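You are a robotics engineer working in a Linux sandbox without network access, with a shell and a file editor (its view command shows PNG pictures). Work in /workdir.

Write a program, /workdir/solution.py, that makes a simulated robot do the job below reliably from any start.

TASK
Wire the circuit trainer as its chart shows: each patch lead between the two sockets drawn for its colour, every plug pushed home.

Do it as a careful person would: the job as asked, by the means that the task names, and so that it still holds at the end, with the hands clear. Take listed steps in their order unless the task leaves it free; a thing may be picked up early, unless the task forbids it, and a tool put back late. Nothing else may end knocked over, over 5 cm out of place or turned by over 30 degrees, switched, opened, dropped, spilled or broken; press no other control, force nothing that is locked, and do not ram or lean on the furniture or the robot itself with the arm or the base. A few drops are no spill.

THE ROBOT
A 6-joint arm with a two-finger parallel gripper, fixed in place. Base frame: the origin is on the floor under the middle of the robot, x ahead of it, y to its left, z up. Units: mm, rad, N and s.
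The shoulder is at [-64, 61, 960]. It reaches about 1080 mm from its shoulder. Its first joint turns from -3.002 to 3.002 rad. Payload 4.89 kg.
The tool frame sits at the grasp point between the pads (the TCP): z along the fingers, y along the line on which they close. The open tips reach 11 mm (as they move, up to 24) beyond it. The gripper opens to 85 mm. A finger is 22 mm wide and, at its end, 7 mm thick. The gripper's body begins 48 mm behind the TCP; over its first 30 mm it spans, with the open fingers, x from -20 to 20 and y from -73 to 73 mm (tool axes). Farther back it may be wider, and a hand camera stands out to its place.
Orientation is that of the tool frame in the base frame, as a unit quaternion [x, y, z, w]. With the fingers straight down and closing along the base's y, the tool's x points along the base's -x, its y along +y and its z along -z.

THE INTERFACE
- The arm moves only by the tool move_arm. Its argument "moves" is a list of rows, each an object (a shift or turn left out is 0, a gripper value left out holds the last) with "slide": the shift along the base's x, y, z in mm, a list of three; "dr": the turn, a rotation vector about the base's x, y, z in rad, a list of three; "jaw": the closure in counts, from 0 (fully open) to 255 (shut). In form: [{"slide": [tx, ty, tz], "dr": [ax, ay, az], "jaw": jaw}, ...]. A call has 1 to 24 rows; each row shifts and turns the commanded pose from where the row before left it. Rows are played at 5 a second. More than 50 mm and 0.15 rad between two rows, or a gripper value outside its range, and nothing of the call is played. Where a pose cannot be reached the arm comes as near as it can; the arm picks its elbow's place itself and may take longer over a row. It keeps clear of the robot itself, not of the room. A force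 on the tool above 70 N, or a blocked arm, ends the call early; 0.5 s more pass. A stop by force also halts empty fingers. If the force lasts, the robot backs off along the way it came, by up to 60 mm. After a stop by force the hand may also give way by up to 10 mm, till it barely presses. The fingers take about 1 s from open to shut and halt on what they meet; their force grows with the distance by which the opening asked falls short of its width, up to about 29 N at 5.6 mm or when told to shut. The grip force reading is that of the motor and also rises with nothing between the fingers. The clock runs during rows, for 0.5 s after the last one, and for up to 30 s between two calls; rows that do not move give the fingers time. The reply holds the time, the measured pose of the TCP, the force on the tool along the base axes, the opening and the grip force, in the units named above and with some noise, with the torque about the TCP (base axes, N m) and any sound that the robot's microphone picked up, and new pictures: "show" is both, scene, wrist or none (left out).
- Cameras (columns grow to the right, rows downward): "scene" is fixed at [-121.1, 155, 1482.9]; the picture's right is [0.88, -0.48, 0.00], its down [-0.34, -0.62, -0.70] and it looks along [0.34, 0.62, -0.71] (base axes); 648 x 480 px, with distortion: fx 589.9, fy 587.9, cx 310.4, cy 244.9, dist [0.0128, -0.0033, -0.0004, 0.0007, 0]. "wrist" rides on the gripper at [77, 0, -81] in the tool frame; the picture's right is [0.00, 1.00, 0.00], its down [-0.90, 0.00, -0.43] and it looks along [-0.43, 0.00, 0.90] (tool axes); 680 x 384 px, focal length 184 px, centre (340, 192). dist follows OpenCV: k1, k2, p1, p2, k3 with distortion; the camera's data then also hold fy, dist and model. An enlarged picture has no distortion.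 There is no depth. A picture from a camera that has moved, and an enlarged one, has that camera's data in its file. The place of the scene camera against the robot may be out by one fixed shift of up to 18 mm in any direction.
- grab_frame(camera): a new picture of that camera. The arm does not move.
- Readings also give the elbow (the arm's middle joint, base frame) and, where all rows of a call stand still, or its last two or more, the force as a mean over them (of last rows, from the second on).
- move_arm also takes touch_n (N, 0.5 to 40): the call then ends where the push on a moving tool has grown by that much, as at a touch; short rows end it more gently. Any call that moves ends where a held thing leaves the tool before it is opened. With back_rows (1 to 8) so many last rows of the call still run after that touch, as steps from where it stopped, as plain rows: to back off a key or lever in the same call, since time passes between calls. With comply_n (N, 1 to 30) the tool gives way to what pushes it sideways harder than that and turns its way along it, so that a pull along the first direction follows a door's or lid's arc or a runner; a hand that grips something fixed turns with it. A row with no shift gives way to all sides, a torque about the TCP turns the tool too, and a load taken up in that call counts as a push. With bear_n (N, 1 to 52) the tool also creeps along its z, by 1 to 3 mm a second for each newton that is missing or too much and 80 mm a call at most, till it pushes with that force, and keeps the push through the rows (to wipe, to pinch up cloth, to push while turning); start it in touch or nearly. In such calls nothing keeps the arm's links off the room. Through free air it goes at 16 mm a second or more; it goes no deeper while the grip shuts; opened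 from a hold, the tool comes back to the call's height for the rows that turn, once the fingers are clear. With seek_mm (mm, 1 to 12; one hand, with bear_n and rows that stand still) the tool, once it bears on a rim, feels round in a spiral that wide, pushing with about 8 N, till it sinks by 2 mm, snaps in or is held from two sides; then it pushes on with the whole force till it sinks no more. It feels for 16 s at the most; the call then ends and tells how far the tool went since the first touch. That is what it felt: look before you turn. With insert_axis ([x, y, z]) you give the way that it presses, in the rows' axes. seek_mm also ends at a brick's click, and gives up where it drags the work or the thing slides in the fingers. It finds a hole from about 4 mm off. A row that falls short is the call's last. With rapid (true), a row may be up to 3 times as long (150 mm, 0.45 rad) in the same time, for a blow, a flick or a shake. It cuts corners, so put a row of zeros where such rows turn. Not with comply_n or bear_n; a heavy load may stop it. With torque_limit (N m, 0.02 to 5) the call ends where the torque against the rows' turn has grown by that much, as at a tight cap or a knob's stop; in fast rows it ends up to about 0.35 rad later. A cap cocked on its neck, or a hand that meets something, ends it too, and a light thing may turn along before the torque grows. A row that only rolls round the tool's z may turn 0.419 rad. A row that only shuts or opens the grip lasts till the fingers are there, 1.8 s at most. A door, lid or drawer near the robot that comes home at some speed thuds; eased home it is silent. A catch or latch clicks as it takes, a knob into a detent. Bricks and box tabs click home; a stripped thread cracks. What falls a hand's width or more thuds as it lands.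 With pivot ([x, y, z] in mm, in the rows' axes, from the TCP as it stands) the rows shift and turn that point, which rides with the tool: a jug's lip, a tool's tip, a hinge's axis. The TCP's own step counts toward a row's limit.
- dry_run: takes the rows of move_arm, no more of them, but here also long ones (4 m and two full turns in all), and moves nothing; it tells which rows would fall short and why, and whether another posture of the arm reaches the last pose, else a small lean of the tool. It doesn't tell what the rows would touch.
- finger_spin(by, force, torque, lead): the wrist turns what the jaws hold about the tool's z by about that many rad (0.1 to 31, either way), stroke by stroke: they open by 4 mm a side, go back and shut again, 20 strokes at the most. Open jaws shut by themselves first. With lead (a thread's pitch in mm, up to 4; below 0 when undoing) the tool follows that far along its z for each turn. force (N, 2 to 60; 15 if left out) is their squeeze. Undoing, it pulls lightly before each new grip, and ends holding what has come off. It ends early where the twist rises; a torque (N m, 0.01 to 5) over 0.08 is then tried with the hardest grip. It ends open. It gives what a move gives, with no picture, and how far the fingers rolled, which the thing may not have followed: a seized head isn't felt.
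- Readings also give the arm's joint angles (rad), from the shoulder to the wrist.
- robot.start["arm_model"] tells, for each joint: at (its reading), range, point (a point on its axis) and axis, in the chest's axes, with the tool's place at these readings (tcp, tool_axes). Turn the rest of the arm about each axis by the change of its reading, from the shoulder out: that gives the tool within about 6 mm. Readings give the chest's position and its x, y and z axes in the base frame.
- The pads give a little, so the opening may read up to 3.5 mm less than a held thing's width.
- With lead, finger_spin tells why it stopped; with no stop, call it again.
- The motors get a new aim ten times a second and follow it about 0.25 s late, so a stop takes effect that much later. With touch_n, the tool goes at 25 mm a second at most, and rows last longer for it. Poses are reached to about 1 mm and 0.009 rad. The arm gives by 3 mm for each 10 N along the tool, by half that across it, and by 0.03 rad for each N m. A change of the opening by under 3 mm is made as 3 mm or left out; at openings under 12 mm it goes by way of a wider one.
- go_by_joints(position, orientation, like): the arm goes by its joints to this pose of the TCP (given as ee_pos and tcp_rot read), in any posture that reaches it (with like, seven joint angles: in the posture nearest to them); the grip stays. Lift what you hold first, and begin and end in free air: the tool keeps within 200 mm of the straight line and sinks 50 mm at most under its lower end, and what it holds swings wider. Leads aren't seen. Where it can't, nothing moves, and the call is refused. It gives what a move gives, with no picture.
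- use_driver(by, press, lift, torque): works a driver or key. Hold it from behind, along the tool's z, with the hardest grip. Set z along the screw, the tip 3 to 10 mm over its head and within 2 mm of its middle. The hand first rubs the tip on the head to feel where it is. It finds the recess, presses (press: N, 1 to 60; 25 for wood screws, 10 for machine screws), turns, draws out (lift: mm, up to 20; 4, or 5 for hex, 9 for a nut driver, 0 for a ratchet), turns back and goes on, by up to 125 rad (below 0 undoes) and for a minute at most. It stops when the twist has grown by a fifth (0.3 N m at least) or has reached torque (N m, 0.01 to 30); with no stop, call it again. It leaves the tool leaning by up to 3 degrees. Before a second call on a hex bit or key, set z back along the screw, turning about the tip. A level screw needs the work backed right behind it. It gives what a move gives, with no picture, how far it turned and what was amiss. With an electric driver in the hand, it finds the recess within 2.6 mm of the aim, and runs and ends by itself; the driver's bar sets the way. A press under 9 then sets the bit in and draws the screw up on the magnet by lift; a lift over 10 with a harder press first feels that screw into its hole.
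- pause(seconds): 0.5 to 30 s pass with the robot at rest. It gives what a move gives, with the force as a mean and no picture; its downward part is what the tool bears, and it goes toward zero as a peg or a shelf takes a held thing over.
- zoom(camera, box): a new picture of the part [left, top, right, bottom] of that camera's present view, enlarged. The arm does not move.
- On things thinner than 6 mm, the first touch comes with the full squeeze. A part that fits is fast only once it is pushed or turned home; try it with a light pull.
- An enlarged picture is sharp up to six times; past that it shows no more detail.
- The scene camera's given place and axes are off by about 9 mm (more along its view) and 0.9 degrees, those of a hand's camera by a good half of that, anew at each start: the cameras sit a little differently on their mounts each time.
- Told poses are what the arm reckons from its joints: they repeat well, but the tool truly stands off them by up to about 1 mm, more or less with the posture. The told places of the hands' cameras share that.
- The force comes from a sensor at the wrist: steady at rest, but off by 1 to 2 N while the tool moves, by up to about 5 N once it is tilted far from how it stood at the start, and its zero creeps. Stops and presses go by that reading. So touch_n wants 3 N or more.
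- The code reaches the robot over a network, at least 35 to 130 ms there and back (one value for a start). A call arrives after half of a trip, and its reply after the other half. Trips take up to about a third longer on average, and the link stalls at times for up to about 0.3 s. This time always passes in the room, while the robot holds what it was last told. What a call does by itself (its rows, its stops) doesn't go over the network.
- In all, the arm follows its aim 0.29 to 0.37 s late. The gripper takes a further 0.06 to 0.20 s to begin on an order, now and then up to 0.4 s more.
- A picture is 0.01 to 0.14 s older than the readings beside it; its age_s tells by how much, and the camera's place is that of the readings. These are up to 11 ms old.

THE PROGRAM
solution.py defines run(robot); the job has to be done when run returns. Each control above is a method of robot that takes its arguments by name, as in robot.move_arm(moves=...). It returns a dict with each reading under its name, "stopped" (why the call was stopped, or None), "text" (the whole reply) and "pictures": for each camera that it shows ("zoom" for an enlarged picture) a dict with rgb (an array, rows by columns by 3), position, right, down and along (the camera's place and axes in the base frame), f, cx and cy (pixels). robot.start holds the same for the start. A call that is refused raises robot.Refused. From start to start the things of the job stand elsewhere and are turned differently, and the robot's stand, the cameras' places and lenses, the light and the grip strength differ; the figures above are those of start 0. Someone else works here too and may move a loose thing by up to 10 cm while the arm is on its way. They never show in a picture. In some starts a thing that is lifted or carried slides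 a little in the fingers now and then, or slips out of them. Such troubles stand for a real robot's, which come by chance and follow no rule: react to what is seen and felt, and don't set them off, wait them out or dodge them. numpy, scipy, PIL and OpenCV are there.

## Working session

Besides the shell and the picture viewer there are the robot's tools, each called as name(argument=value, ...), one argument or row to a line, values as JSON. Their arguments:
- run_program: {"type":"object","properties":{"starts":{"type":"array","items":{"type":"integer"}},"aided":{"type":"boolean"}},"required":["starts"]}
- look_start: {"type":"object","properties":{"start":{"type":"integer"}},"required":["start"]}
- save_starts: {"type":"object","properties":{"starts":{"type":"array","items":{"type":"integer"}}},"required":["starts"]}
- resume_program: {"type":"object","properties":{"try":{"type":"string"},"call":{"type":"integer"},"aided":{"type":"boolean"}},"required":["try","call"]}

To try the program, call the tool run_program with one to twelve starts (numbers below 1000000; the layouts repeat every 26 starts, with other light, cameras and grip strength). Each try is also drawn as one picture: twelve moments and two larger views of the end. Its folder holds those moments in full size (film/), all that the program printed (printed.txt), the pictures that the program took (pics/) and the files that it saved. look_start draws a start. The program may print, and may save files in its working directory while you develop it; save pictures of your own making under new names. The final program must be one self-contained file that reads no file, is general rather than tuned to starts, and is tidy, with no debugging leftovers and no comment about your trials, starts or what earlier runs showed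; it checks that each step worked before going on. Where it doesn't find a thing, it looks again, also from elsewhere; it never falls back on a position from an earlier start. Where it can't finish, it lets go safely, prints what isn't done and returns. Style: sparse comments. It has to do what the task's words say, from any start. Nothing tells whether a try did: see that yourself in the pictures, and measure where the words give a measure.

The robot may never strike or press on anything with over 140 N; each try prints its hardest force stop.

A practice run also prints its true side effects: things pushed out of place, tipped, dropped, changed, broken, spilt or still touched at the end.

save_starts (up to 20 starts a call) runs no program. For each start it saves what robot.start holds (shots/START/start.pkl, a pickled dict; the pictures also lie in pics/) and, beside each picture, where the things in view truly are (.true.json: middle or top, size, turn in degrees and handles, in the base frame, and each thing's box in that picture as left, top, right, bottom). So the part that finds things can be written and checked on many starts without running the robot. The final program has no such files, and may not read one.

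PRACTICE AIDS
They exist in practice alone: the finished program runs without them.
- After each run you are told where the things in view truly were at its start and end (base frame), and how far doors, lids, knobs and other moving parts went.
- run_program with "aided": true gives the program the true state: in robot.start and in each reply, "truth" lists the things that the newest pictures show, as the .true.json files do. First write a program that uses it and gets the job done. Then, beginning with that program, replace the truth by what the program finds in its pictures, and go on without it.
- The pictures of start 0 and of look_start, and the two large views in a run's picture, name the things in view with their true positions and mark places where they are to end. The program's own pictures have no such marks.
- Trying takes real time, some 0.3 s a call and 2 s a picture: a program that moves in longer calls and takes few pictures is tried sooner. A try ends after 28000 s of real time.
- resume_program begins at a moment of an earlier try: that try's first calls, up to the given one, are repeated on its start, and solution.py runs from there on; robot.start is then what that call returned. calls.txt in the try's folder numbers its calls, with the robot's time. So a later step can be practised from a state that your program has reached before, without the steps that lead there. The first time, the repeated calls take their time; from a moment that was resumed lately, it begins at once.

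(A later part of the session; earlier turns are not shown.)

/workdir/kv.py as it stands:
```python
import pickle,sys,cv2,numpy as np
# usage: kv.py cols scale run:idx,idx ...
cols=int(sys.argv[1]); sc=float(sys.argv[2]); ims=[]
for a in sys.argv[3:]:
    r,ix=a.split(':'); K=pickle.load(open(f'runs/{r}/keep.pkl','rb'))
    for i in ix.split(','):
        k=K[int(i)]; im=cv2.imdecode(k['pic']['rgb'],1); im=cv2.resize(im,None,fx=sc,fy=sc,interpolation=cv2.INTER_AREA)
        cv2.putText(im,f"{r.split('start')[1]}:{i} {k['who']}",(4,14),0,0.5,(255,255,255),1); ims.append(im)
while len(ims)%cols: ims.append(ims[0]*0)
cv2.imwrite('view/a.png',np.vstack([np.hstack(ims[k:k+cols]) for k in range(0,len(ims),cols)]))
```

```bash
cd /workdir && python3 kv.py 3 0.8 020_start49:111,128,132,141,145,147,151,163,166,177,187,193; for r in 017_start39 020_start39 020_start47; do echo == $r; grep -E "in hand|entered|pushed|held gap|seated" runs/$r/log.txt | python3 -c "
import sys,re
o=[];h=''
for l in sys.stdin:
    l=l.strip()
    if l.startswith('in hand'): h=l[8:]
    elif l.startswith('entered'): o=[h,l[8:]]
    elif l.startswith('seated'): print(*o,l)
    else: o.append(l.replace('pushed ','').replace('held gap ',''))
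" | cut -c1-170; done
```

```text
== 017_start39
[0.71 0.6 0.17] -0.57 1.17 [-9.63 -0.33 0.92] [-4.95 0.71 1.9 ] [ 0.9 -0.4 1.22] [-16.65 2.83 2.91] -0.75 seated -0.5
[-0.55 0.68 -0.41] -0.28 1.13 [-9.88 -0.09 -0.16] [-4.74 -0.92 -0.6 ] [ 0.37 -0.16 -0.16] [-16.16 4.51 3.27] -0.5 seated -0.5
[0.72 0.6 0.01] -1.14 1.09 [-9.1 0.32 0.36] [-5.16 0.78 2.2 ] [0.59 0.25 0.56] [-18.39 2.36 2.55] -0.5 seated -0.5
[0.11 0.45 0.11] -0.57 0.98 [-9.08 -0.06 0.28] [-6.36 1.55 1.7 ] [1.31 0.02 0.48] [-17.49 -1.07 3. ] -0.75 seated -0.75
[0.52 0.6 0.06] -0.57 1.22 [-10.27 -0.12 -0.05] [-4.53 -0. 0.1 ] [ 0.55 -0.33 0.15] [-16.55 3.78 1.56] -1.0 seated -0.75
[-0.35 0.6 -0.52] -1.43 1.13 [-9.92 -0.33 0.01] [-3.96 -1.42 0.3 ] [-3.56 -0.46 0.51] [-28.53 4.95 5.53] 3.75 seated 4.5 !
[ 0.66 0.6 -0.05] -1.14 1.15 [-9.49 0.15 0.83] [-5.52 0.99 0.6 ] [-0.93 0.09 1.03] [-18.91 4.23 2.82] 0.25 seated 0.25
[-0.61 0.45 -0.63] -2.29 1.15 [-9.65 -0.5 0.91] [-4.67 -0.57 -1.1 ] [-2.86 -0.92 1.21] [-23.97 6.57 7.15] 2.0 seated 3.0 !
[1.52 0.45 0.13] -0.57 1.26 [-9.4 -0.61 -0.66] [-4.1 -0.85 0.2 ] [ 1.21 -0.75 -0.46] [-16.2 1.43 1.37] -1.25 seated -0.75
[-0.2 0.53 -0.37] -0.85 1.16 [-9.29 -0.09 0.13] [-4.74 -0.21 1.5 ] [ 1.1 -0.16 0.23] [-15.85 1.99 1.15] -0.75 seated -0.75
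[-0.25 0.6 -0.42] -1.14 1.22 [-9.63 0.15 0.67] [-4.46 3.18 1.2 ] [-2.35 0.08 0.87] [-22.39 5.44 3.65] 1.75 seated 1.75 !
[-1.92 0.6 -0.93] -3.72 1.19 [-6.46 0. 0. ] [-5.53 0.48 0.48] [-2.64 -0.28 -0.4 ] [-25.44 3.21 3.13] 4.25 seated 5.5 !
== 020_start39
[ 0.42 0.6 -0.12] -0.57 1.20 [-9.42 -0.68 -0.03] [-5.87 1.2 1.3 ] [ 0.55 -0.75 0.37] [-16.51 2.22 2.08] -0.75 seated -0.5
[-0.3 0.68 -0.69] -1.27e-14 1.11 [-9.87 -0.37 -0.99] [-5.8 0.14 -1.1 ] [ 0.24 -0.29 -1.09] [-16.62 1.81 1.95] -0.5 seated -0.25
[0.35 0.52 0.32] -0.28 1.08 [-9.46 -0.32 0.58] [-6.15 0.92 2.6 ] [-2.74 -0.25 0.68] [-25.73 3.56 3.54] 3.0 seated 4.75 !
[-0.35 0.45 0.18] -0.28 1.16 [-9.37 -0.53 0.45] [-5.87 0.63 0. ] [ 0.89 -0.18 0.55] [-17.69 -0.56 2.15] -1.0 seated -0.5
[0.49 0.53 0.64] -0.28 1.22 [-10.13 -0.48 0.17] [-5.02 0.21 1.5 ] [ 0.33 -0.62 0.47] [-15.75 3.17 0.25] -0.75 seated -0.75
[ 0.46 0.75 -0.25] -1.71 1.17 [-9.7 -0.16 -0.11] [-4.31 -0.64 -0.6 ] [-3.97 -0.37 0.29] [-28.44 3.68 4.91] 4.25 seated 5.25 !
[-0.03 0.45 0.5 ] -1.43 1.15 [-10.28 0.22 0.42] [-5.66 0.71 0.6 ] [-3.63 -0.07 0.82] [-24.49 6.38 4.42] 3.5 seated 5.0 !
[-0.29 0.67 -1.72] -1.43 1.08 [-10. -0.13 -0.34] [-5.3 0.49 0. ] [ 0.61 0.02 -0.14] [-13.28 4.41 1.53] -0.5 seated -0.25
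[1.05 0.53 0.33] -1.27e-14 1.13 [-9.84 -0.03 -0.28] [-4.24 1.7 -2.2 ] [ 0.91 -0.17 -0.38] [-16.67 1.92 3.43] -1.0 seated -0.0
[ 0.46 0.45 -0.25] -1.14 1.19 [-9.24 -0.38 -0.78] [-4.17 0.92 -1.7 ] [-2.24 -0.16 -0.38] [-28.43 0.6 4.55] 2.0 seated 4.75 !
[1.33 0.6 0.26] -0.57 1.25 [-9.31 0.06 -0.47] [-4.74 1.63 0.8 ] [ 1.23 -0.01 -0.17] [-18.04 1.39 2.77] -0.5 seated -0.75
[0.99 0.45 0.44] -0.57 1.22 [-9.74 -0.05 -0.27] [-4.31 -0.21 0.7 ] [ 0.86 -0.04 -0.27] [-19.19 1.61 2.32] -0.75 seated -0.5
[ 0.16 0.52 -1.08] 0.85 1.24 [-9.53 0.29 -0.73] [-3.75 0.35 -0.7 ] [ 0.72 -0.06 -1.13] [-14.67 4.03 1.2 ] -0.5 seated -0.25
[ 0.31 0.75 -0.74] -2.29 1.09 [-9.37 0.41 -0.28] [-4.17 2.19 -0.3 ] [-4.06 0.19 -0.08] [-31.74 6. 5.12] 4.25 seated 6.0 !
== 020_start47
[0.06 0.45 0.41] -0.57 1.28 [-9.4 -0.53 0.56] [-5. -0.81 -0.4 ] [ 0.5 -0.71 0.66] [-16.64 3.94 3.23] -0.75 seated -0.5
[0.12 0.75 0.29] 0.85 1.15 [-10.25 0.37 0.61] [-4.8 0.39 1.3 ] [0.45 0.39 0.71] [-17.71 4.26 2.7 ] -0.75 seated -0.5
[-0.3 0.52 1.1 ] -1.14 1.20 [-10.27 -0.38 1.36] [-8.1 1.38 5.6 ] [ 0.13 -0.35 1.26] [-15.07 1.5 1.79] -0.25 seated 0.25
[0.87 0.52 1.19] -0.28 1.31 [-8.45 -0.08 0.45] [-1.3 0.5 -0.1] [-0.15 0.04 1.05] [-24.33 -0.11 3.11] -0.0 seated -0.0
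[-0.83 0.68 2.49] -1.71 1.14 [-7.01 0. 0. ] [-6.84 0.48 0.45] [ 1.89 0.12 -1.3 ] [-14.65 0.5 -0.43] -0.5 seated -0.0
[0.18 0.75 1.22] 0.57 1.11 [-8.45 0.67 0.24] [-2.3 1.5 2.7] [-0.35 0.19 0.94] [-20.78 1.73 1.99] -0.0 seated -0.0
[0.86 0.52 0.49] -0.85 1.17 [-9.8 -0.2 -0.57] [-3.4 -1.01 -0.1 ] [ 1.2 -0.68 -0.27] [-13.33 5.03 1.38] -1.0 seated -0.5
[0.03 0.45 0.38] -0.28 1.25 [-9.79 -0.63 0.44] [-4.2 -0.51 -0.1 ] [ 0.81 -0.41 0.34] [-15.32 1.16 2. ] -0.25 seated -0.0
[0.4 0.45 0.9 ] -0.28 1.23 [-10.03 -0.23 0.07] [-4.6 0.39 0.1 ] [ 0.67 -0.71 0.17] [-13.15 4.74 2.21] -0.75 seated -0.75
[-0.32 0.45 0.22] -1.71 1.20 [-10.05 0.07 0.07] [-3.6 0.39 0.8 ] [ 0.75 -0.41 0.37] [-15.59 3.44 1.57] -0.5 seated -0.5
[-0.39 0.52 0.1 ] -1.27e-14 1.32 [-8.47 -0.19 0.22] [-2. 1.4 -2.1] [0.33 0.23 0.22] [-22.52 -1.42 5.22] -0.5 seated -0.0
[0.39 0.68 1.43] -1.27e-14 1.23 [-6.23 0. 0. ] [-5.28 -0.3 2.07] [ 1.77 -0.18 -0.7 ] [-17.01 0.86 0.31] -0.75 seated -0.25
[-0.06 0.38 -0.57] 0.28 1.22 [-9.93 0.22 0.52] [-5.7 1.29 0.6 ] [ 0.07 -0.06 0.72] [-17.23 2.16 4.35] -0.25 seated -0.25
[0.55 0.75 1.01] -5.15 1.21 [-10.05 -0.23 0.45] [-5.11 2.69 1.2 ] [ 0.45 -0.11 0.55] [-15.69 1.13 1.05] -0.75 seated -0.25
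```

View /workdir/view/a.png

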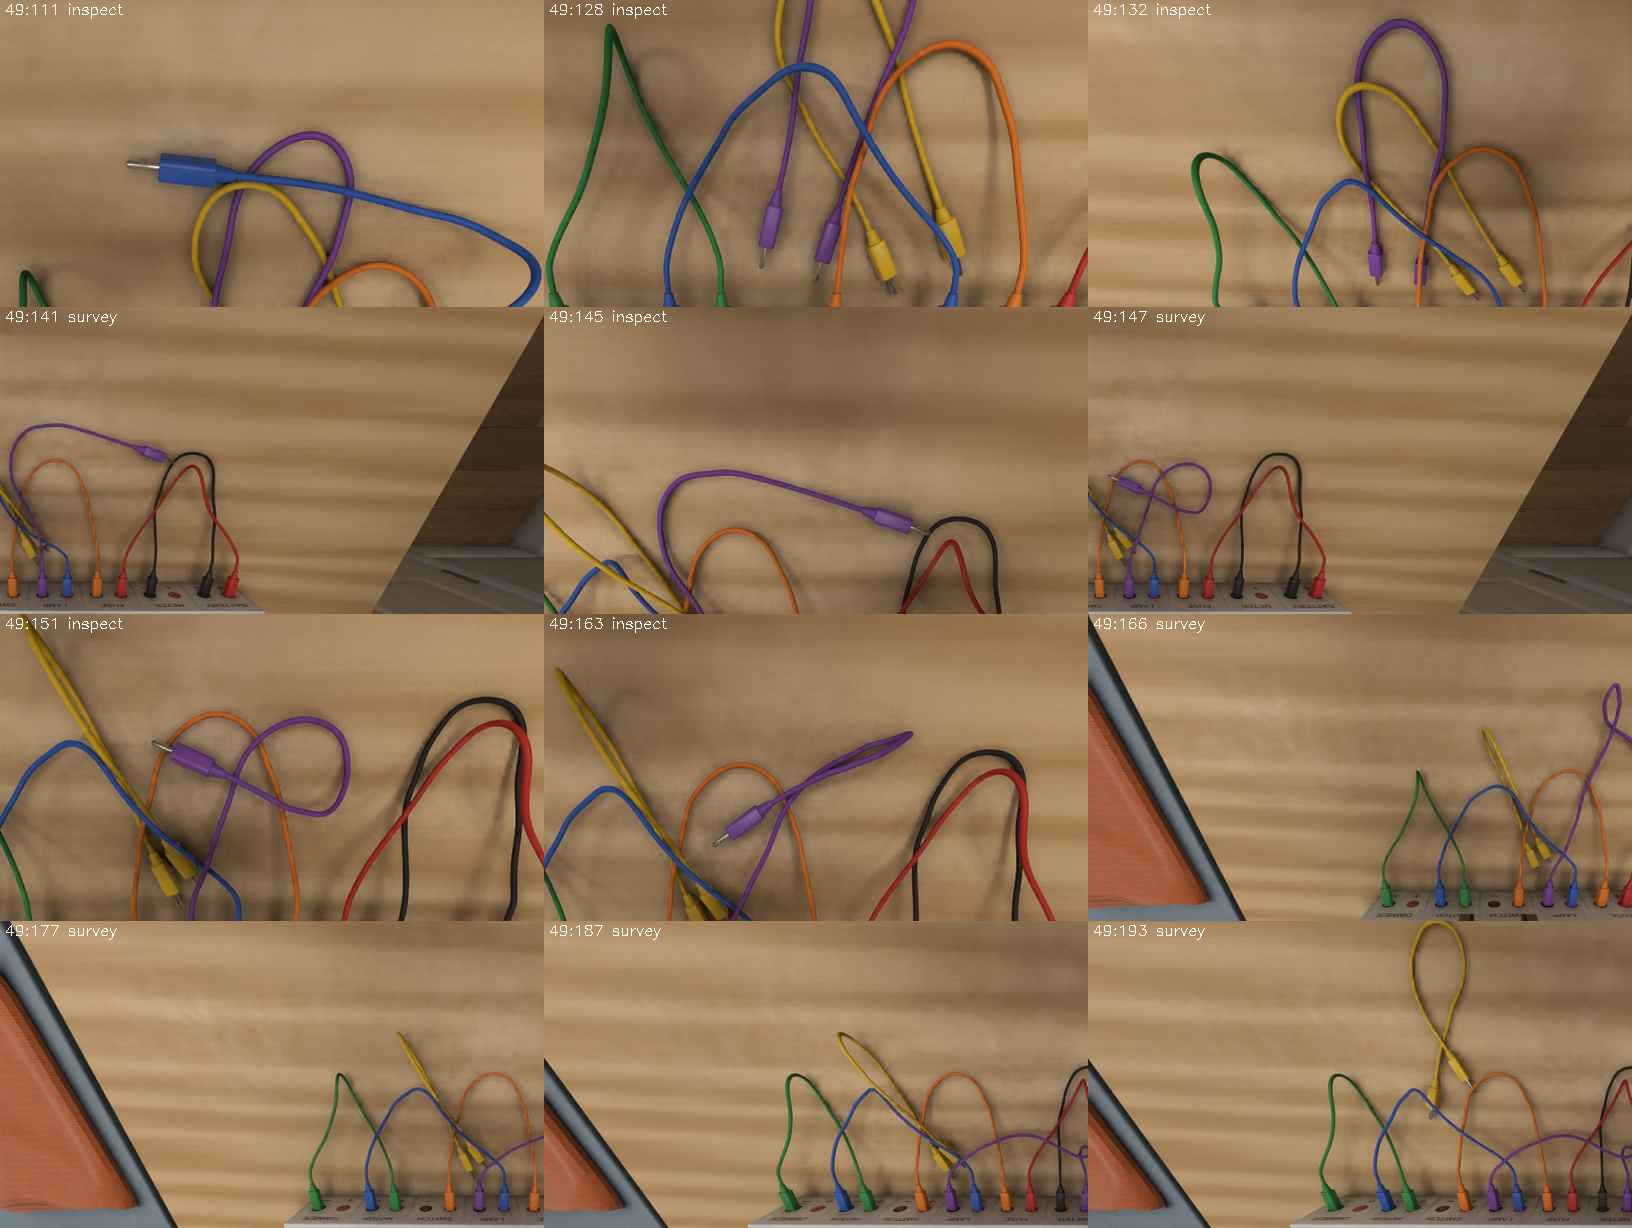

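```bash
cd /workdir && ls && wc -l src/* && cat src/10_base.py src/20_trainer.py
```

```text
__pycache__
ba0.py
ba1.py
ds.py
e_slip.py
exp1.py
exp2.py
explib.py
kv.py
lg.sh
lib.py
mk.sh
mont.py
old
pics
resume_head.py
runs
shots
solution.py
src
start0
t1.py
t10.py
t2.py
t3.py
t4.py
t5.py
t6.py
t7.py
t8.py
t9.py
t_arm.py
t_black.py
t_col.py
t_est.py
t_est2.py
t_est3.py
t_find.py
t_find2.py
t_hand.py
t_ov.py
t_ov2.py
t_plug.py
t_prof.py
t_reach.py
t_show.py
util.py
view
  105 src/10_base.py
  135 src/20_trainer.py
  259 src/30_plugs.py
  129 src/40_arm.py
   83 src/50_grips.py
  555 src/60_job.py
   44 src/90_dev.py
 1310 total
"""Wire the circuit trainer as its chart shows.

Work is done in the bench frame: origin on the table under the middle of the socket row,
x into the trainer's front, y to the left, z up. A heading of 0 points at the trainer.
"""
from contextlib import suppress
from dataclasses import dataclass
from itertools import permutations, product

import cv2
import numpy as np
from scipy.optimize import least_squares, linear_sum_assignment
from scipy.spatial.transform import Rotation

COLOURS = ("red", "orange", "yellow", "green", "blue", "purple", "black")
CHART_INKS = np.array([[0.85, 0.24, 0.24], [1.0, 0.56, 0.22], [1.0, 0.85, 0.26], [0.26, 0.6, 0.36],
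                       [0.25, 0.43, 0.85], [0.6, 0.34, 0.75], [0.22, 0.22, 0.23]])  # relative to the paper
# log(R/G), log(G/B) and brightness against the wood, in three lights: the lead colours, then the background.
SHADES = np.array([[[0.65, -0.22, -0.1], [0.85, -0.2, -0.22], [0.8, 0.0, -0.4]],
                   [[0.32, 0.25, 0.0], [0.39, 0.52, -0.11], [0.48, 0.9, -0.3]],
                   [[0.0, 0.62, 0.03], [0.02, 0.9, -0.06], [0.04, 1.25, -0.2]],
                   [[-0.7, 0.1, -0.12], [-0.95, 0.3, -0.22], [-0.7, 0.38, -0.38]],
                   [[-0.45, -0.75, -0.05], [-0.6, -0.85, -0.17], [-0.35, -0.65, -0.36]],
                   [[0.13, -0.75, 0.0], [0.27, -0.92, -0.1], [0.28, -0.62, -0.33]],
                   [[-0.16, -0.31, -0.24], [-0.13, -0.25, -0.45], [-0.02, -0.08, -0.58]],
                   [[0.0, 0.0, 0.05], [0.04, 0.08, -0.22], [-0.17, -0.28, 0.12]]])
PARTS = ("BATTERY", "METER", "FUSE", "LAMP", "SWITCH", "MOTOR", "DIMMER")

# Sizes in mm.
USUAL_TABLE = 740.0
SOCKET_Z = 40.5
SOCKETS = np.array([[0.0, 70.0 * (3 - i // 2) + 16.0 - 32.0 * (i % 2), SOCKET_Z] for i in range(14)])
TRAINER_TOP, TRAINER_SIDE = 75.0, 250.0
TABLE_LOW, TABLE_HIGH = (-298, -470), (90, 470)
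BODY, HALF, PIN, BOOT = 13.0, 5.5, 15.0, 9.0  # plug: half length, half width, pin and boot lengths
TIPS = 24.0  # nearly shut finger tips beyond the TCP

X, Y, Z = np.eye(3)
HOMES = SOCKETS - BODY * X
FINGERS_DOWN = np.diag([-1.0, 1.0, -1.0])


class Trouble(Exception):
    """A step did not work."""


def wrap(angle):
    return (angle + np.pi) % (2 * np.pi) - np.pi


def turn(axis, angle):
    return Rotation.from_rotvec(axis * angle).as_matrix()


def ahead(heading):
    return np.array([np.cos(heading), np.sin(heading), 0.0])


def socket_name(index):
    return PARTS[index // 2] + "+-"[index % 2]


@dataclass
class Frame:
    origin: np.ndarray
    yaw: float

    def to_base(self, points):
        return self.origin + np.asarray(points) @ turn(Z, self.yaw).T

    def from_base(self, points):
        return (np.asarray(points) - self.origin) @ turn(Z, self.yaw)


BASE = Frame(np.zeros(3), 0.0)


class View:
    """A picture with its camera placed in a frame; mount corrects the told camera pose."""

    def __init__(self, picture, frame=BASE, mount=np.zeros(6)):
        self.picture = picture
        self.rgb = picture["rgb"]
        axes = np.column_stack([picture[k] for k in ("right", "down", "along")])
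        self.position = frame.from_base(picture["position"] + axes @ mount[:3])
        self.axes = turn(Z, -frame.yaw) @ axes @ Rotation.from_rotvec(mount[3:]).as_matrix()
        self.focal = np.array([picture["f"], picture.get("fy", picture["f"])])
        self.centre = np.array([picture["cx"], picture["cy"]]) - 0.5

    def project(self, points):
        local = (np.asarray(points) - self.position) @ self.axes
        return self.centre + self.focal * local[..., :2] / np.maximum(local[..., 2:], 1e-3)

    def at_height(self, pixel, z):
        ray = self.axes @ np.append((np.asarray(pixel) - self.centre) / self.focal, 1.0)
        return self.position + ray * (z - self.position[2]) / ray[2]

    def sample(self, image, points):
        """Values of an image at a 2D array of points; 0 outside the picture."""
        pixels = np.clip(self.project(points), -99, 9999).astype(np.float32)
        return cv2.remap(image, pixels[..., 0], pixels[..., 1], cv2.INTER_LINEAR)


def grid(origin, across, down, columns, rows):
    return origin + np.asarray(columns)[None, :, None] * across + np.asarray(rows)[:, None, None] * down


# ---------------------------------------------------------------- trainer and chart

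def tone_maps(rgb):
    """Rough maps of pale, dark, yellow, red and wooden areas."""
    hue, sat, val = cv2.split(cv2.cvtColor(rgb.astype(np.float32) / 255, cv2.COLOR_RGB2HSV))
    val /= np.percentile(val, 90)
    tinted = sat > np.clip(0.6 * np.percentile(sat[val > 0.55], 80), 0.2, 0.36)
    maps = dict(pale=~tinted & (val > 0.55), dark=val < 0.4, wood=(hue > 18) & (hue < 52) & tinted,
                yellow=(hue < 68) & (val > 0.5) & ((hue > 41) & (sat > 0.6) | (hue > 51) & (sat > 0.35)),
                red=((hue < 14) | (hue > 340)) & (sat > 0.5))
    return {k: m.astype(np.float32) for k, m in maps.items()}


def find_trainer(view):
    """Rough bench frame from the look of the trainer's top, with a score from 0 to 1."""
    top = TRAINER_TOP
    disc, switch = np.array([[50.0, -140.0, top + 31], [50.0, -70.0, top + 8]])
    row = np.linspace(-235, 235, 12)
    marks = [("pale", [[12, y, top] for y in row]),
             ("pale", [[x, y, top] for x in (30, 55, 80) for y in (35, -35, -240)]),
             ("dark", [[x, y, top + 18] for x in (40, 60) for y in (190, 230)]),
             ("dark", [[50, -210, top + 8]]),
             ("red", [switch]),
             ("yellow", [disc + 10 * ahead(a) for a in np.arange(6)]),
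             ("wood", [[-30, y, 0] for y in row])]
    maps = {k: cv2.GaussianBlur(m, (0, 0), 1.5) for k, m in tone_maps(view.rgb).items()}

    steps = np.array([[x, y, 0, a] for x in range(-8, 9, 4) for y in range(-8, 9, 4)
                      for a in np.arange(-np.pi, np.pi, 0.02)])

    def best_about(pivot, pixel):
        poses = steps + np.append(view.at_height(pixel, USUAL_TABLE + pivot[2]), 0)
        cos, sin = np.cos(poses[:, 3:]), np.sin(poses[:, 3:])
        score = 0
        for tone, points in marks:
            x, y, z = (np.array(points, float) - pivot).T
            placed = poses[:, None, :3] + np.stack([cos * x - sin * y, sin * x + cos * y, z + 0 * cos], -1)
            score = score + view.sample(maps[tone], placed).mean(1) / len(marks)
        pose = poses[score.argmax()]
        return score.max(), Frame(pose[:3] - turn(Z, pose[3]) @ pivot, pose[3])

    found = [(0.0, None)]
    for tone, pivot in (("yellow", disc), ("red", switch)):
        blobs = cv2.morphologyEx((maps[tone] > 0.5).astype(np.uint8), cv2.MORPH_OPEN, np.ones((3, 3)))
        found += [best_about(pivot, pixel) for pixel in cv2.connectedComponentsWithStats(blobs)[3][1:]]
    return max(found, key=lambda f: f[0])


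def find_sockets(view, slack):
    """Pixels of the printed socket discs by socket number, the view's frame being right within slack."""
    step = 0.25
    ys, zs = np.arange(-390, 390, step), np.arange(-40, 120, step)
    face = view.sample(view.rgb, grid(0.0, Y, Z, ys, zs)).astype(np.float32)
    green = cv2.GaussianBlur(face[..., 1], (0, 0), 1.5)
    paper = cv2.morphologyEx(green, cv2.MORPH_CLOSE, np.ones((101, 101)))
    discs = []
    for outline in cv2.findContours((green < 0.62 * paper).astype(np.uint8), cv2.RETR_LIST,
                                    cv2.CHAIN_APPROX_NONE)[0]:
        m = cv2.moments(outline)
        radius = cv2.minEnclosingCircle(outline)[1]
        if 110 < m["m00"] * step ** 2 < 300 and m["m00"] > 0.72 * np.pi * radius ** 2:
            u, v = m["m10"] / m["m00"], m["m01"] / m["m00"]
            r, g, _ = face[int(v), max(int(u) - 24, 0):int(u) + 25].mean(0)
            discs.append((ys[0] + u * step, zs[0] + v * step, r < 1.7 * g))
    if len(discs) < 4:
        return {}
    y, z, black = np.array(discs).T
    in_line = max((np.abs(z - z[k] - slope * (y - y[k])) < 3 for k in range(len(y))
                   for slope in np.arange(-0.1, 0.1, 0.005)), key=np.sum)
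    unlike = (black[:, None] != np.arange(14) % 2) | ~in_line[:, None]
    tries = [np.abs(y[:, None] - SOCKETS[:, 1] * scale - shift) + 99 * unlike
             for scale in np.arange(1 - slack / 400, 1 + slack / 400, 0.01) for shift in range(-slack, slack + 1, 2)]
    gaps = min(tries, key=lambda g: np.minimum(g.min(1), 5).sum())
    return {int(g.argmin()): view.project([0, y[k], z[k]]) for k, g in enumerate(gaps) if g.min() < 4}


def calibrate(sightings, bench, mount):
    """Fit the bench frame and the hand camera's mounting error to the sockets seen."""

    def misses(p):
        frame = Frame(p[:3], p[3])
        return np.concatenate([(View(picture, frame, p[4:]).project(SOCKETS[list(seen)])
                                - list(seen.values())).ravel() * 184 / picture["f"]
                               for picture, seen in sightings])

    def residuals(p):
        return np.concatenate([misses(p) / 0.25, p[4:7] / 4, p[7:] / 0.007])

    p = least_squares(residuals, np.r_[bench.origin, bench.yaw, mount], loss="soft_l1",
                      x_scale=[1, 1, 1, 0.003, 1, 1, 1, 0.003, 0.003, 0.003]).x
    return Frame(p[:3], p[3]), p[4:], np.median(np.abs(misses(p)))


def chart_plane(ys, heights):
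    """Points on the leaning board behind the trainer, roughly."""
    return grid(np.array([110.0, 0, 90]), Y, np.array([0.3, 0, 0.954]), ys, heights)


def read_chart(view):
    """The two socket numbers for each colour, or None if the chart is not clear."""
    step = 0.5
    chart = view.sample(view.rgb, chart_plane(np.arange(300, -300, -step), np.arange(400, 60, -step)))
    chart = chart.astype(np.float32) + 1
    chart /= cv2.blur(cv2.morphologyEx(chart, cv2.MORPH_CLOSE, np.ones((71, 71))), (41, 41))
    ink = cv2.morphologyEx((chart[..., 1] < 0.6).astype(np.uint8), cv2.MORPH_OPEN,
                           cv2.getStructuringElement(cv2.MORPH_ELLIPSE, (13, 13)))
    _, _, stats, centres = cv2.connectedComponentsWithStats(ink)
    wide, high = stats[:, 2] * step, stats[:, 3] * step
    discs = centres[(wide > 10) & (wide < 22) & (high > 6) & (high < 24)]
    for u, v in discs:
        for slope in np.arange(-0.1, 0.1, 0.01):
            row = discs[np.abs(discs[:, 1] - v - slope * (discs[:, 0] - u)) < 4 / step]
            row = row[np.argsort(row[:, 0])]
            gaps = np.diff(row[:, 0])
            if len(row) == 14 and gaps.max() < 1.6 * gaps.min():
                wiring = read_lines(chart, row, gaps.mean())
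                if wiring:
                    return wiring
    return None


def read_lines(chart, discs, pitch):
    """Match the lines that leave the drawn sockets with the colours, two for each."""
    inks = []
    for u, v in discs:
        stub = chart[int(v + 0.55 * pitch):int(v + 0.75 * pitch), int(u - 0.25 * pitch):int(u + 0.25 * pitch)]
        stub = stub.mean(0)
        inks.append(stub[stub.sum(1).argmin()])
    misfit = np.linalg.norm(np.array(inks)[:, None] - np.repeat(CHART_INKS, 2, 0), axis=2)
    sockets, ends = linear_sum_assignment(misfit)
    if misfit[sockets, ends].max() > 0.35:
        return None
    return {colour: sockets[ends // 2 == k].tolist() for k, colour in enumerate(COLOURS)}
```

```bash
cd /workdir && cat src/30_plugs.py src/40_arm.py
```

```text
# ---------------------------------------------------------------- leads and plugs

@dataclass
class Plug:
    colour: str
    centre: np.ndarray  # of the body
    heading: float
    pitch: float = 0.0  # pin down
    score: float = 0.0

    @property
    def axes(self):
        return turn(Z, self.heading) @ turn(Y, self.pitch)


def lattice(*ranges):
    return np.array(list(product(*ranges)), float)


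def climb(value, start, steps, rounds=4):
    """Pattern search for a maximum; the steps are halved each round."""
    best = np.array(start, float)
    top = value(best)
    moves = np.concatenate([steps, np.negative(steps)])
    for size in 0.5 ** np.arange(rounds):
        for _ in range(12):
            values = [value(best + size * move) for move in moves]
            if max(values) <= top:
                break
            best, top = best + size * moves[np.argmax(values)], max(values)
    return best


def lead_maps(rgb):
    """For each pixel, its share of each lead colour."""
    red, green, blue = cv2.split(np.log(cv2.GaussianBlur(rgb.astype(np.float32), (0, 0), 0.8) + 4))
    shade = np.dstack([red - green, green - blue, 0.4 * (red + green + blue) / 3])
    wood = np.array([0.21, 0.34, np.median(shade[..., 2])])
    for spread in (0.25, 0.12):
        near = shade[::4, ::4][np.linalg.norm(shade[::4, ::4, :2] - wood[:2], axis=2) < spread]
        if len(near) > 200:
            wood = np.median(near, 0)
    shade = (shade - wood).astype(np.float32)
    misfit = np.dstack([np.min([((shade - s) ** 2).sum(2) for s in lights], 0) for lights in np.float32(SHADES)])
    share = np.exp((misfit.min(2, keepdims=True) - misfit) / 0.03)
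    return (share / share.sum(2, keepdims=True))[..., :len(COLOURS)]


PLUG_BODY = lattice((0.4 - BODY, BODY - 0.4), (0.4 - HALF, HALF - 0.4), (0.4 - HALF, HALF - 0.4))
PLUG_BOOT = np.array([[x, r * np.cos(a), r * np.sin(a)] for x, r in ((-BODY, 4.2), (-BODY - BOOT, 2.5))
                      for a in np.arange(8) * np.pi / 4])


def silhouette(view, centre, axes):
    """A plug's body and boot as a mask of the picture."""
    mask = np.zeros(view.rgb.shape[:2], np.uint8)
    for part in (PLUG_BODY, PLUG_BOOT):
        pixels = np.clip(view.project(centre + part @ axes.T), -9999, 9999)
        cv2.fillConvexPoly(mask, cv2.convexHull(np.int32(pixels * 16)), 255, cv2.LINE_AA, 4)
    return mask


def table_part(view, seated):
    """Where a hand camera picture looks at the table, past the gripper, the trainer and seated plugs."""
    rows, columns = np.indices(view.rgb.shape[:2])
    right, down = (columns - view.centre[0]) / view.focal[0], (rows - view.centre[1]) / view.focal[1]
    hidden = (down > 0.13) & (np.abs(right) < 0.62 + down)
    rays = np.dstack([right, down, np.ones_like(down)]) @ view.axes.T
    spots = view.position[:2] + rays[..., :2] * view.position[2] / np.maximum(-rays[..., 2:], 1e-3)
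    hidden |= ((spots < TABLE_LOW) | (spots > TABLE_HIGH)).any(2)
    behind = (spots[..., 0] + 1) / np.maximum(spots[..., 0] - view.position[0], 1e-3)
    hidden |= (behind > 0) & (np.abs(spots[..., 1] + behind * (view.position[1] - spots[..., 1])) < TRAINER_SIDE + 8)
    for socket in seated:
        hidden |= cv2.dilate(silhouette(view, HOMES[socket], np.eye(3)), np.ones((5, 5))) > 0
    return ~hidden


class Leads:
    """Where the leads lie, as far as some pictures agree."""

    def __init__(self, views, seated):
        self.views = views
        self.maps = [np.dstack([lead_maps(view.rgb), np.ones(view.rgb.shape[:2], np.float32)])
                     * table_part(view, seated)[..., None] for view in views]
        self.halves = [(m[..., :4].copy(), m[..., 4:].copy()) for m in self.maps]

    def shares(self, points):
        """Each colour's share at a 2D array of points, and where they are seen at all."""
        total, count, least = 0, 0, 1
        for view, halves in zip(self.views, self.halves):
            values = np.dstack([view.sample(half, points) for half in halves])
            seen = values[..., -1:] > 0.99
            total, count = total + values[..., :-1] * seen, count + seen
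            least = np.minimum(least, values[..., :-1].sum(2, keepdims=True) + ~seen)
        return np.clip(3 * total / np.maximum(count, 1) - 1, 0, least).astype(np.float32), count[..., 0] > 0

    def plugs(self, colours, low=TABLE_LOW, high=TABLE_HIGH, height=HALF):
        """Plug-shaped things of each colour at a height, best first."""
        shares, seen = self.shares(grid(height * Z, X, Y, np.arange(low[0], high[0]), np.arange(low[1], high[1])))
        bare = np.float32(seen - shares.sum(2))
        return {colour: [Plug(colour, np.append(spot + low, height), heading, 0.0, score)
                         for spot, heading, score in plug_shapes(shares[..., COLOURS.index(colour)].copy(), bare)]
                for colour in colours}

    def locate(self, rough):
        """The full pose of the plug near a rough one, or None."""
        colour, middle = rough.colour, rough.centre[:2]
        found = [plug for height in np.arange(HALF, 60, 5)
                 for plug in self.plugs([colour], middle - 55, middle + 55, height)[colour]]
        if not found:
            return None
        plug = max(found, key=lambda p: p.score - np.linalg.norm(p.centre - rough.centre) / 150)
        evidence = [m[..., COLOURS.index(colour)] + m[..., :-1].sum(2) - m[..., -1] for m in self.maps]

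        def masks(p):
            return [silhouette(view, p[:3], Plug(colour, p[:3], *p[3:]).axes) for view in self.views]

        def match(p):
            return sum(cv2.sumElems(cv2.multiply(e, mask, dtype=cv2.CV_32F))[0] for e, mask in zip(evidence, masks(p)))

        area = max(sum(mask.sum() for mask in masks(np.r_[plug.centre, plug.heading, 0])), 1)
        p = climb(lambda p: match(p) / area - 0.05 * abs(p[4]) - 0.1 * max(HALF + BODY * abs(p[4]) - p[2], 0),
                  np.r_[plug.centre, plug.heading, 0], np.r_[np.diag([2, 2, 2, 0.1, 0.1]), [[0, 0, 2, 0, 0.15]]])
        return Plug(colour, p[:3], p[3], p[4], match(p) / area)

    def cable(self, plug):
        """Points along a plug's cable, each with the heading there."""
        point, heading, pitch = plug.centre - (BODY + BOOT) * plug.axes[:, 0], plug.heading, plug.pitch
        bends = lattice(np.linspace(-0.6, 0.6, 13), np.linspace(-0.4, 0.4, 5))
        path = []
        for _ in range(22):
            ways = -np.array([Plug("", point, heading + a, pitch + b).axes[:, 0] for a, b in bends])
            probes = point + ways[:, None] * np.array([4, 8, 12, 16])[:, None]
            probes[..., 2] = np.maximum(probes[..., 2], 2)
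            scores = self.shares(probes)[0][..., COLOURS.index(plug.colour)].mean(1) - 0.15 * np.abs(bends).sum(1)
            best = scores.argmax()
            if scores[best] < 0.2:
                break
            point, heading, pitch = probes[best, :2].mean(0), heading + bends[best, 0], pitch + bends[best, 1]
            pitch = max(pitch, (2 - point[2]) / 16)
            path.append((point, heading))
        return path

    def lying_over(self, plug):
        """The colours that lie across a plug or its cable."""
        path = np.array([plug.centre + BODY * plug.axes[:, 0], plug.centre] + [point for point, _ in self.cable(plug)])
        shares = self.shares(np.linspace(path[:-1], path[1:], 8))[0].max((0, 1))
        return {colour for colour, share in zip(COLOURS, shares) if share > 0.8} - {plug.colour}


def plug_shapes(own, bare):
    """Place, heading and score of the plug outlines in a map with 1 mm cells."""
    spots = np.argwhere(cv2.blur(own, (7, 7))[::2, ::2] > 0.55)[:30000, ::-1] * 2.0
    if not len(spots):
        return []
    evidence = own - bare
    parts = [(evidence, 0.7, lattice(np.linspace(-11.5, 11.5, 8), (-4, -1.5, 1.5, 4))),
             (evidence, 0.2, lattice((-20, -17, -14), (-1.8, 1.8))),
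             (evidence, 0.1, lattice((-24, -27, -30), (0,))),
             (own, -0.35, lattice(np.linspace(-12, 12, 5), (-10, 10))),
             (own, -0.3, lattice((17, 20), (-4.5, -3.5, 3.5, 4.5))),
             (own, -0.15, lattice((33, 37), (-2, 0, 2))),
             (own, -0.15, lattice((-23, -26), (-6, 6)))]
    headings = np.arange(-np.pi, np.pi, np.pi / 36)
    scores = np.array([sum(weight * cv2.remap(image, np.float32(spots[:, None] + offsets @ turn(Z, h)[:2, :2].T),
                                              None, cv2.INTER_LINEAR).mean(1)
                           for image, weight, offsets in parts) for h in headings])
    found = []
    for k in np.argsort(-scores.max(0)):
        if scores[:, k].max() < 0.3 or len(found) == 4:
            break
        gaps = [np.abs((spots[k] - spot) @ turn(Z, heading)[:2, :2]) for spot, heading, _ in found]
        if all(along > 22 or across > 9 for along, across in gaps):
            found.append((spots[k], headings[scores[:, k].argmax()], scores[:, k].max()))
    return found


def plug_edges(slant):
    """Groups of edge points of a plug seen from behind and above, and their normals in the picture."""
    down = np.array([np.cos(slant), 0, np.sin(slant)])
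    bevel, cable, end, base = 1.6, 1.5, 2.5, 4.15
    arc, rear = np.linspace(-1, 1, 8), -BODY - BOOT

    def rim(x, radius, angles, up=1):
        return [((x, radius * np.sin(a), up * radius * np.cos(a)), (0.6 * np.sin(a), up * np.cos(a))) for a in angles]

    groups = [
        [(np.array([BODY - bevel, 3.5 * a, HALF - bevel]) + bevel * down, (0, 1)) for a in arc],
        [((BODY + PIN - 2) * X + 2 * (np.cos(a) * down + np.sin(a) * Y), (np.sin(a), np.cos(a))) for a in 1.2 * arc],
        [(np.array([bevel - BODY, np.sign(a) * 3.85 + a, bevel - HALF]) - (bevel - 0.45 * a * a) * down, (0.8 * a, -1))
         for a in arc],
        rim(rear, cable, 0.8 * arc), rim(rear, end, arc), rim(-BODY - 0.1, base, arc),
        rim(rear, end, np.sign(arc) * 0.75 + 0.65 * arc, -1),
        *([((rear + t * BOOT, side * (end + t * (base - end)), -0.3), (side, -0.2)) for t in 0.3 + 0.3 * arc]
          for side in (-1, 1))]
    normals = np.array([[normal for _, normal in group] for group in groups], float)
    return (np.array([[point for point, _ in group] for group in groups], float),
            normals / np.linalg.norm(normals, axis=2, keepdims=True))


class CloseUp:
    """Matches a plug in a picture taken from behind it, near an expected pose."""
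    # For each group of edges: the weight of its contrast, of the plug's colour inside it, and outside it.
    WEIGHTS = np.array([[3, 3, 2, 1, 2, 1, 2, 1, 1], [1, 0, 2, 0, 0, 0, 1.5, 0.8, 0.8], [-1.5, 0, -1.5, 0, 0, 0, 0, 0, 0]]) / 15
    CHANNELS = np.float32([[0.58, 0.58, 0.58], [1.4, -1.4, 0], [0.8, 0.8, -1.6]])

    def __init__(self, view, colour, centre, axes):
        self.view, self.centre, self.axes = view, centre, axes
        ray = (centre - view.position) @ axes
        self.slant = np.arctan2(ray[0], -ray[2])
        self.own = cv2.GaussianBlur(lead_maps(view.rgb)[..., COLOURS.index(colour)], (0, 0), 2)
        image = np.log(view.rgb.astype(np.float32) + 6) @ self.CHANNELS.T
        self.slopes = {blur: [cv2.Sobel(cv2.GaussianBlur(image, (0, 0), blur), -1, dx, 1 - dx, ksize=1) * blur
                              for dx in (1, 0)] for blur in (1.0, 2.5)}

    def match(self, shifts, pitch, blur):
        points, normals = plug_edges(self.slant + pitch)
        placed = self.centre + (points.reshape(-1, 3) @ turn(Y, pitch).T + shifts[:, None]) @ self.axes.T
        across = sum(self.view.sample(slope, placed).reshape(-1, *points.shape) * normals[..., k, None]
                     for k, slope in enumerate(self.slopes[blur]))
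        contrast = np.sqrt(np.linalg.norm(across.mean(2), axis=2))
        if self.slant + pitch > 1.1:  # the body hides the pin
            contrast[:, 1] = contrast.mean(1)
        outward = 1.2 * normals.reshape(-1, 2) @ self.view.axes[:, :2].T
        sides = [self.view.sample(self.own, placed + way * outward).reshape(-1, *points.shape[:2]).mean(2)
                 for way in (-1, 1)]
        return sum(values @ weights for values, weights in zip([contrast, *sides], self.WEIGHTS))

    def gap(self):
        """How far the plug stands out from the expected pose along its axis, infinity if it is not there."""
        shifts = lattice(np.arange(-17, 1.5, 0.25), (-0.5, 0, 0.5), (0,))
        shift = shifts[self.match(shifts, 0.0, 2.5).argmax()]
        top = self.centre + (shift + lattice(range(-20, 11, 2), (-1.5, 1.5), (3.5,))) @ self.axes.T
        return -shift[0] if self.view.sample(self.own, top[None]).mean() > 0.5 else np.inf


def held_pose(closeups):
    """Shift and pitch of a held plug against its expected pose, and how well the pictures match them."""
    ways = turn(Y, -closeups[0].slant).T  # down the picture, across it, toward the camera

    def match(shifts, pitch, blur):
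        return np.mean([closeup.match(shifts @ ways, pitch, blur) for closeup in closeups], 0)

    def merit(shifts, pitch, blur):
        depth = shifts[:, 2]
        surprise = np.minimum(0.003 * depth ** 2 + 2 * pitch ** 2, 0.02 + 0.001 * depth ** 2 + 0.2 * pitch ** 2)
        return match(shifts, pitch, blur) - surprise

    shifts = lattice(np.arange(-12, 12, 0.4), (-0.9, -0.3, 0.3, 0.9), (-5, -2, 0, 2, 5))
    pitches = np.arange(-0.48, 0.5, 0.04)
    merits = np.array([merit(shifts, pitch, 2.5) for pitch in pitches])
    row, column = np.unravel_index(merits.argmax(), merits.shape)
    pose = np.append(shifts[column], pitches[row])
    steps = np.r_[np.diag([0.3, 0.3, 1.5, 0.02]), [[0, 0, 1.5, 0.02], [0.15, 0, 1.5, 0.02]]]
    for blur in (2.5, 1.0):
        pose = climb(lambda p: merit(p[None, :3], p[3], blur)[0], pose, steps, 3)
    return pose[:3] @ ways, pose[3], match(pose[None, :3], pose[3], 1.0)[0]


# ---------------------------------------------------------------- arm

def attitude(heading, tilt=0.0, roll=0.0):
    """Tool axes: fingers down, forward by tilt and to the left by roll, the camera behind them."""
    return turn(Z, heading) @ turn(X, roll) @ FINGERS_DOWN @ turn(Y, -tilt)


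class Arm:
    """Moves and pictures in the bench frame."""

    def __init__(self, robot):
        self.robot = robot
        self.reply = robot.start
        self.frame = BASE
        self.mount = np.zeros(6)
        self.aim = np.array(self.reply["ee_pos"])
        self.angles = self.measured_angles()
        self.told_camera = View(robot.start["pictures"]["wrist"], BASE)
        self.told_camera.position = (self.told_camera.position - self.aim) @ self.axes
        self.told_camera.axes = self.axes.T @ self.told_camera.axes

        model = robot.start["arm_model"]
        waist, shoulder, _, elbow, wrist, _, flange = np.array(model["point"])
        side = np.array(model["axis"][1])
        links = np.array([elbow - shoulder, wrist - elbow, flange - wrist])
        upper, fore, _ = np.linalg.norm(links - np.outer(links @ side, side), axis=1)
        self.waist = waist + self.reply["chest position"]
        self.span = upper + fore
        self.side_offset = (flange - waist) @ side
        self.wrist_link = links[2] @ np.cross(model["axis"][6], side)
        self.tool_length = (model["tcp"] - wrist) @ model["axis"][6]

    @property
    def position(self):
        return self.frame.from_base(self.reply["ee_pos"])

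    @property
    def target(self):
        return self.frame.from_base(self.aim)

    @property
    def axes(self):
        return turn(Z, -self.frame.yaw) @ Rotation.from_quat(self.reply["tcp_rot"]).as_matrix()

    @property
    def width(self):
        return self.reply["width"]

    @property
    def force(self):
        return np.array(self.reply.get("mean force", self.reply["force"])) @ turn(Z, self.frame.yaw)

    def measured_angles(self):
        """Heading in the base frame, counted as the joints are wound, tilt and roll."""
        heading, roll, back = (Rotation.from_quat(self.reply["tcp_rot"])
                               * Rotation.from_matrix(FINGERS_DOWN)).as_euler("ZXY")
        wound = self.reply["joint angles"][0] - self.reply["joint angles"][-1]
        return np.array([wound + wrap(heading - wound), -back, roll])

    def posture(self, position, heading, tilt=0.0, roll=0.0):
        """Spare reach in mm, and the angles of the first and the last joint."""
        tool = attitude(heading + self.frame.yaw, tilt, roll)
        centre = self.frame.to_base(position) - self.tool_length * tool[:, 2] - self.waist
        first = np.arctan2(centre[1], centre[0]) - np.arcsin(min(1, self.side_offset / np.hypot(*centre[:2])))
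        side = ahead(first + np.pi / 2)
        link = np.cross(tool[:, 2], side)
        link /= np.linalg.norm(link)
        spare = self.span - np.linalg.norm(centre - self.side_offset * side - self.wrist_link * link)
        return spare, first, np.arctan2(link @ tool[:, 1], -link @ tool[:, 0])

    def wound(self, position, angles):
        """A heading, with the whole turns that the last joint's range makes of it."""
        _, first, last = self.posture(position, *angles)
        heading = first - last - self.frame.yaw
        return heading + wrap(angles[0] - heading)

    def reaches(self, position, angles):
        spare, first, last = self.posture(position, *angles)
        return 8 < spare < 0.7 * self.span and abs(first) < 2.9 and abs(last) < 3.0

    def go(self, *waypoints, angles=None, opening=None, step=40.0, rest=0, pressing=False, **options):
        """Move through waypoints, turning on the way to the last; True if a touch that was felt for stopped it."""
        points = [self.aim] + [self.frame.to_base(p) for p in waypoints or [self.target]]
        total = np.zeros(3)
        if angles is not None:
            heading = self.wound(self.frame.from_base(points[-1]), angles) + self.frame.yaw
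            total = np.array([heading, *angles[1:]]) - self.angles
        rows, axes = [], attitude(*self.angles)
        for k, (start, end) in enumerate(zip(points, points[1:]), 2):
            change = total * (k == len(points))
            count = int(max(np.linalg.norm(end - start) / step, np.linalg.norm(change) / 0.125)) + 1
            for share in np.arange(1, count + 1) / count:
                new = attitude(*(self.angles + share * change))
                rows.append({"slide": ((end - start) / count).tolist(),
                             "dr": Rotation.from_matrix(new @ axes.T).as_rotvec().tolist()})
                axes = new
        if opening is not None:
            rows[0]["jaw"] = int(np.clip(255 * (85.3 - opening) / 85.3, 0, 255))
        rows += [{"slide": [0, 0, 0]}] * rest
        for k in range(0, len(rows), 24):
            self.reply = self.robot.move_arm(moves=rows[k:k + 24], **options)
            if self.reply["stopped"]:
                break
        self.aim, self.angles = points[-1], self.angles + total
        stopped = bool(self.reply["stopped"])
        if stopped or (rest and not pressing):
            if stopped or np.linalg.norm(self.aim - self.reply["ee_pos"]) > 1.0:
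                self.aim = np.array(self.reply["ee_pos"])
            if np.abs(self.measured_angles() - self.angles).max() > 0.015:
                self.angles = self.measured_angles()
        if stopped and not options:
            raise Trouble(self.reply["stopped"])
        return stopped

    def look(self, points=None):
        """A hand camera picture, enlarged to just take in the given points."""
        if points is None:
            return View(self.robot.grab_frame(camera="wrist")["pictures"]["wrist"], self.frame, self.mount)
        camera = self.told_camera
        shift = camera.axes @ self.mount[:3]
        pixels = camera.project((np.asarray(points) - self.position) @ self.axes - shift)
        size = np.array(camera.rgb.shape[1::-1])
        low, high = np.clip(pixels.min(0), 0, size), np.clip(pixels.max(0), 0, size)
        box = size * np.clip(((high - low) / size).max(), 1 / 6, 1)
        corner = np.clip((low + high - box) / 2, 0, size - box)
        reply = self.robot.zoom(camera="wrist", box=[int(v) for v in (*corner, *(corner + box))])
        return View(reply["pictures"]["zoom"], self.frame, self.mount)
```

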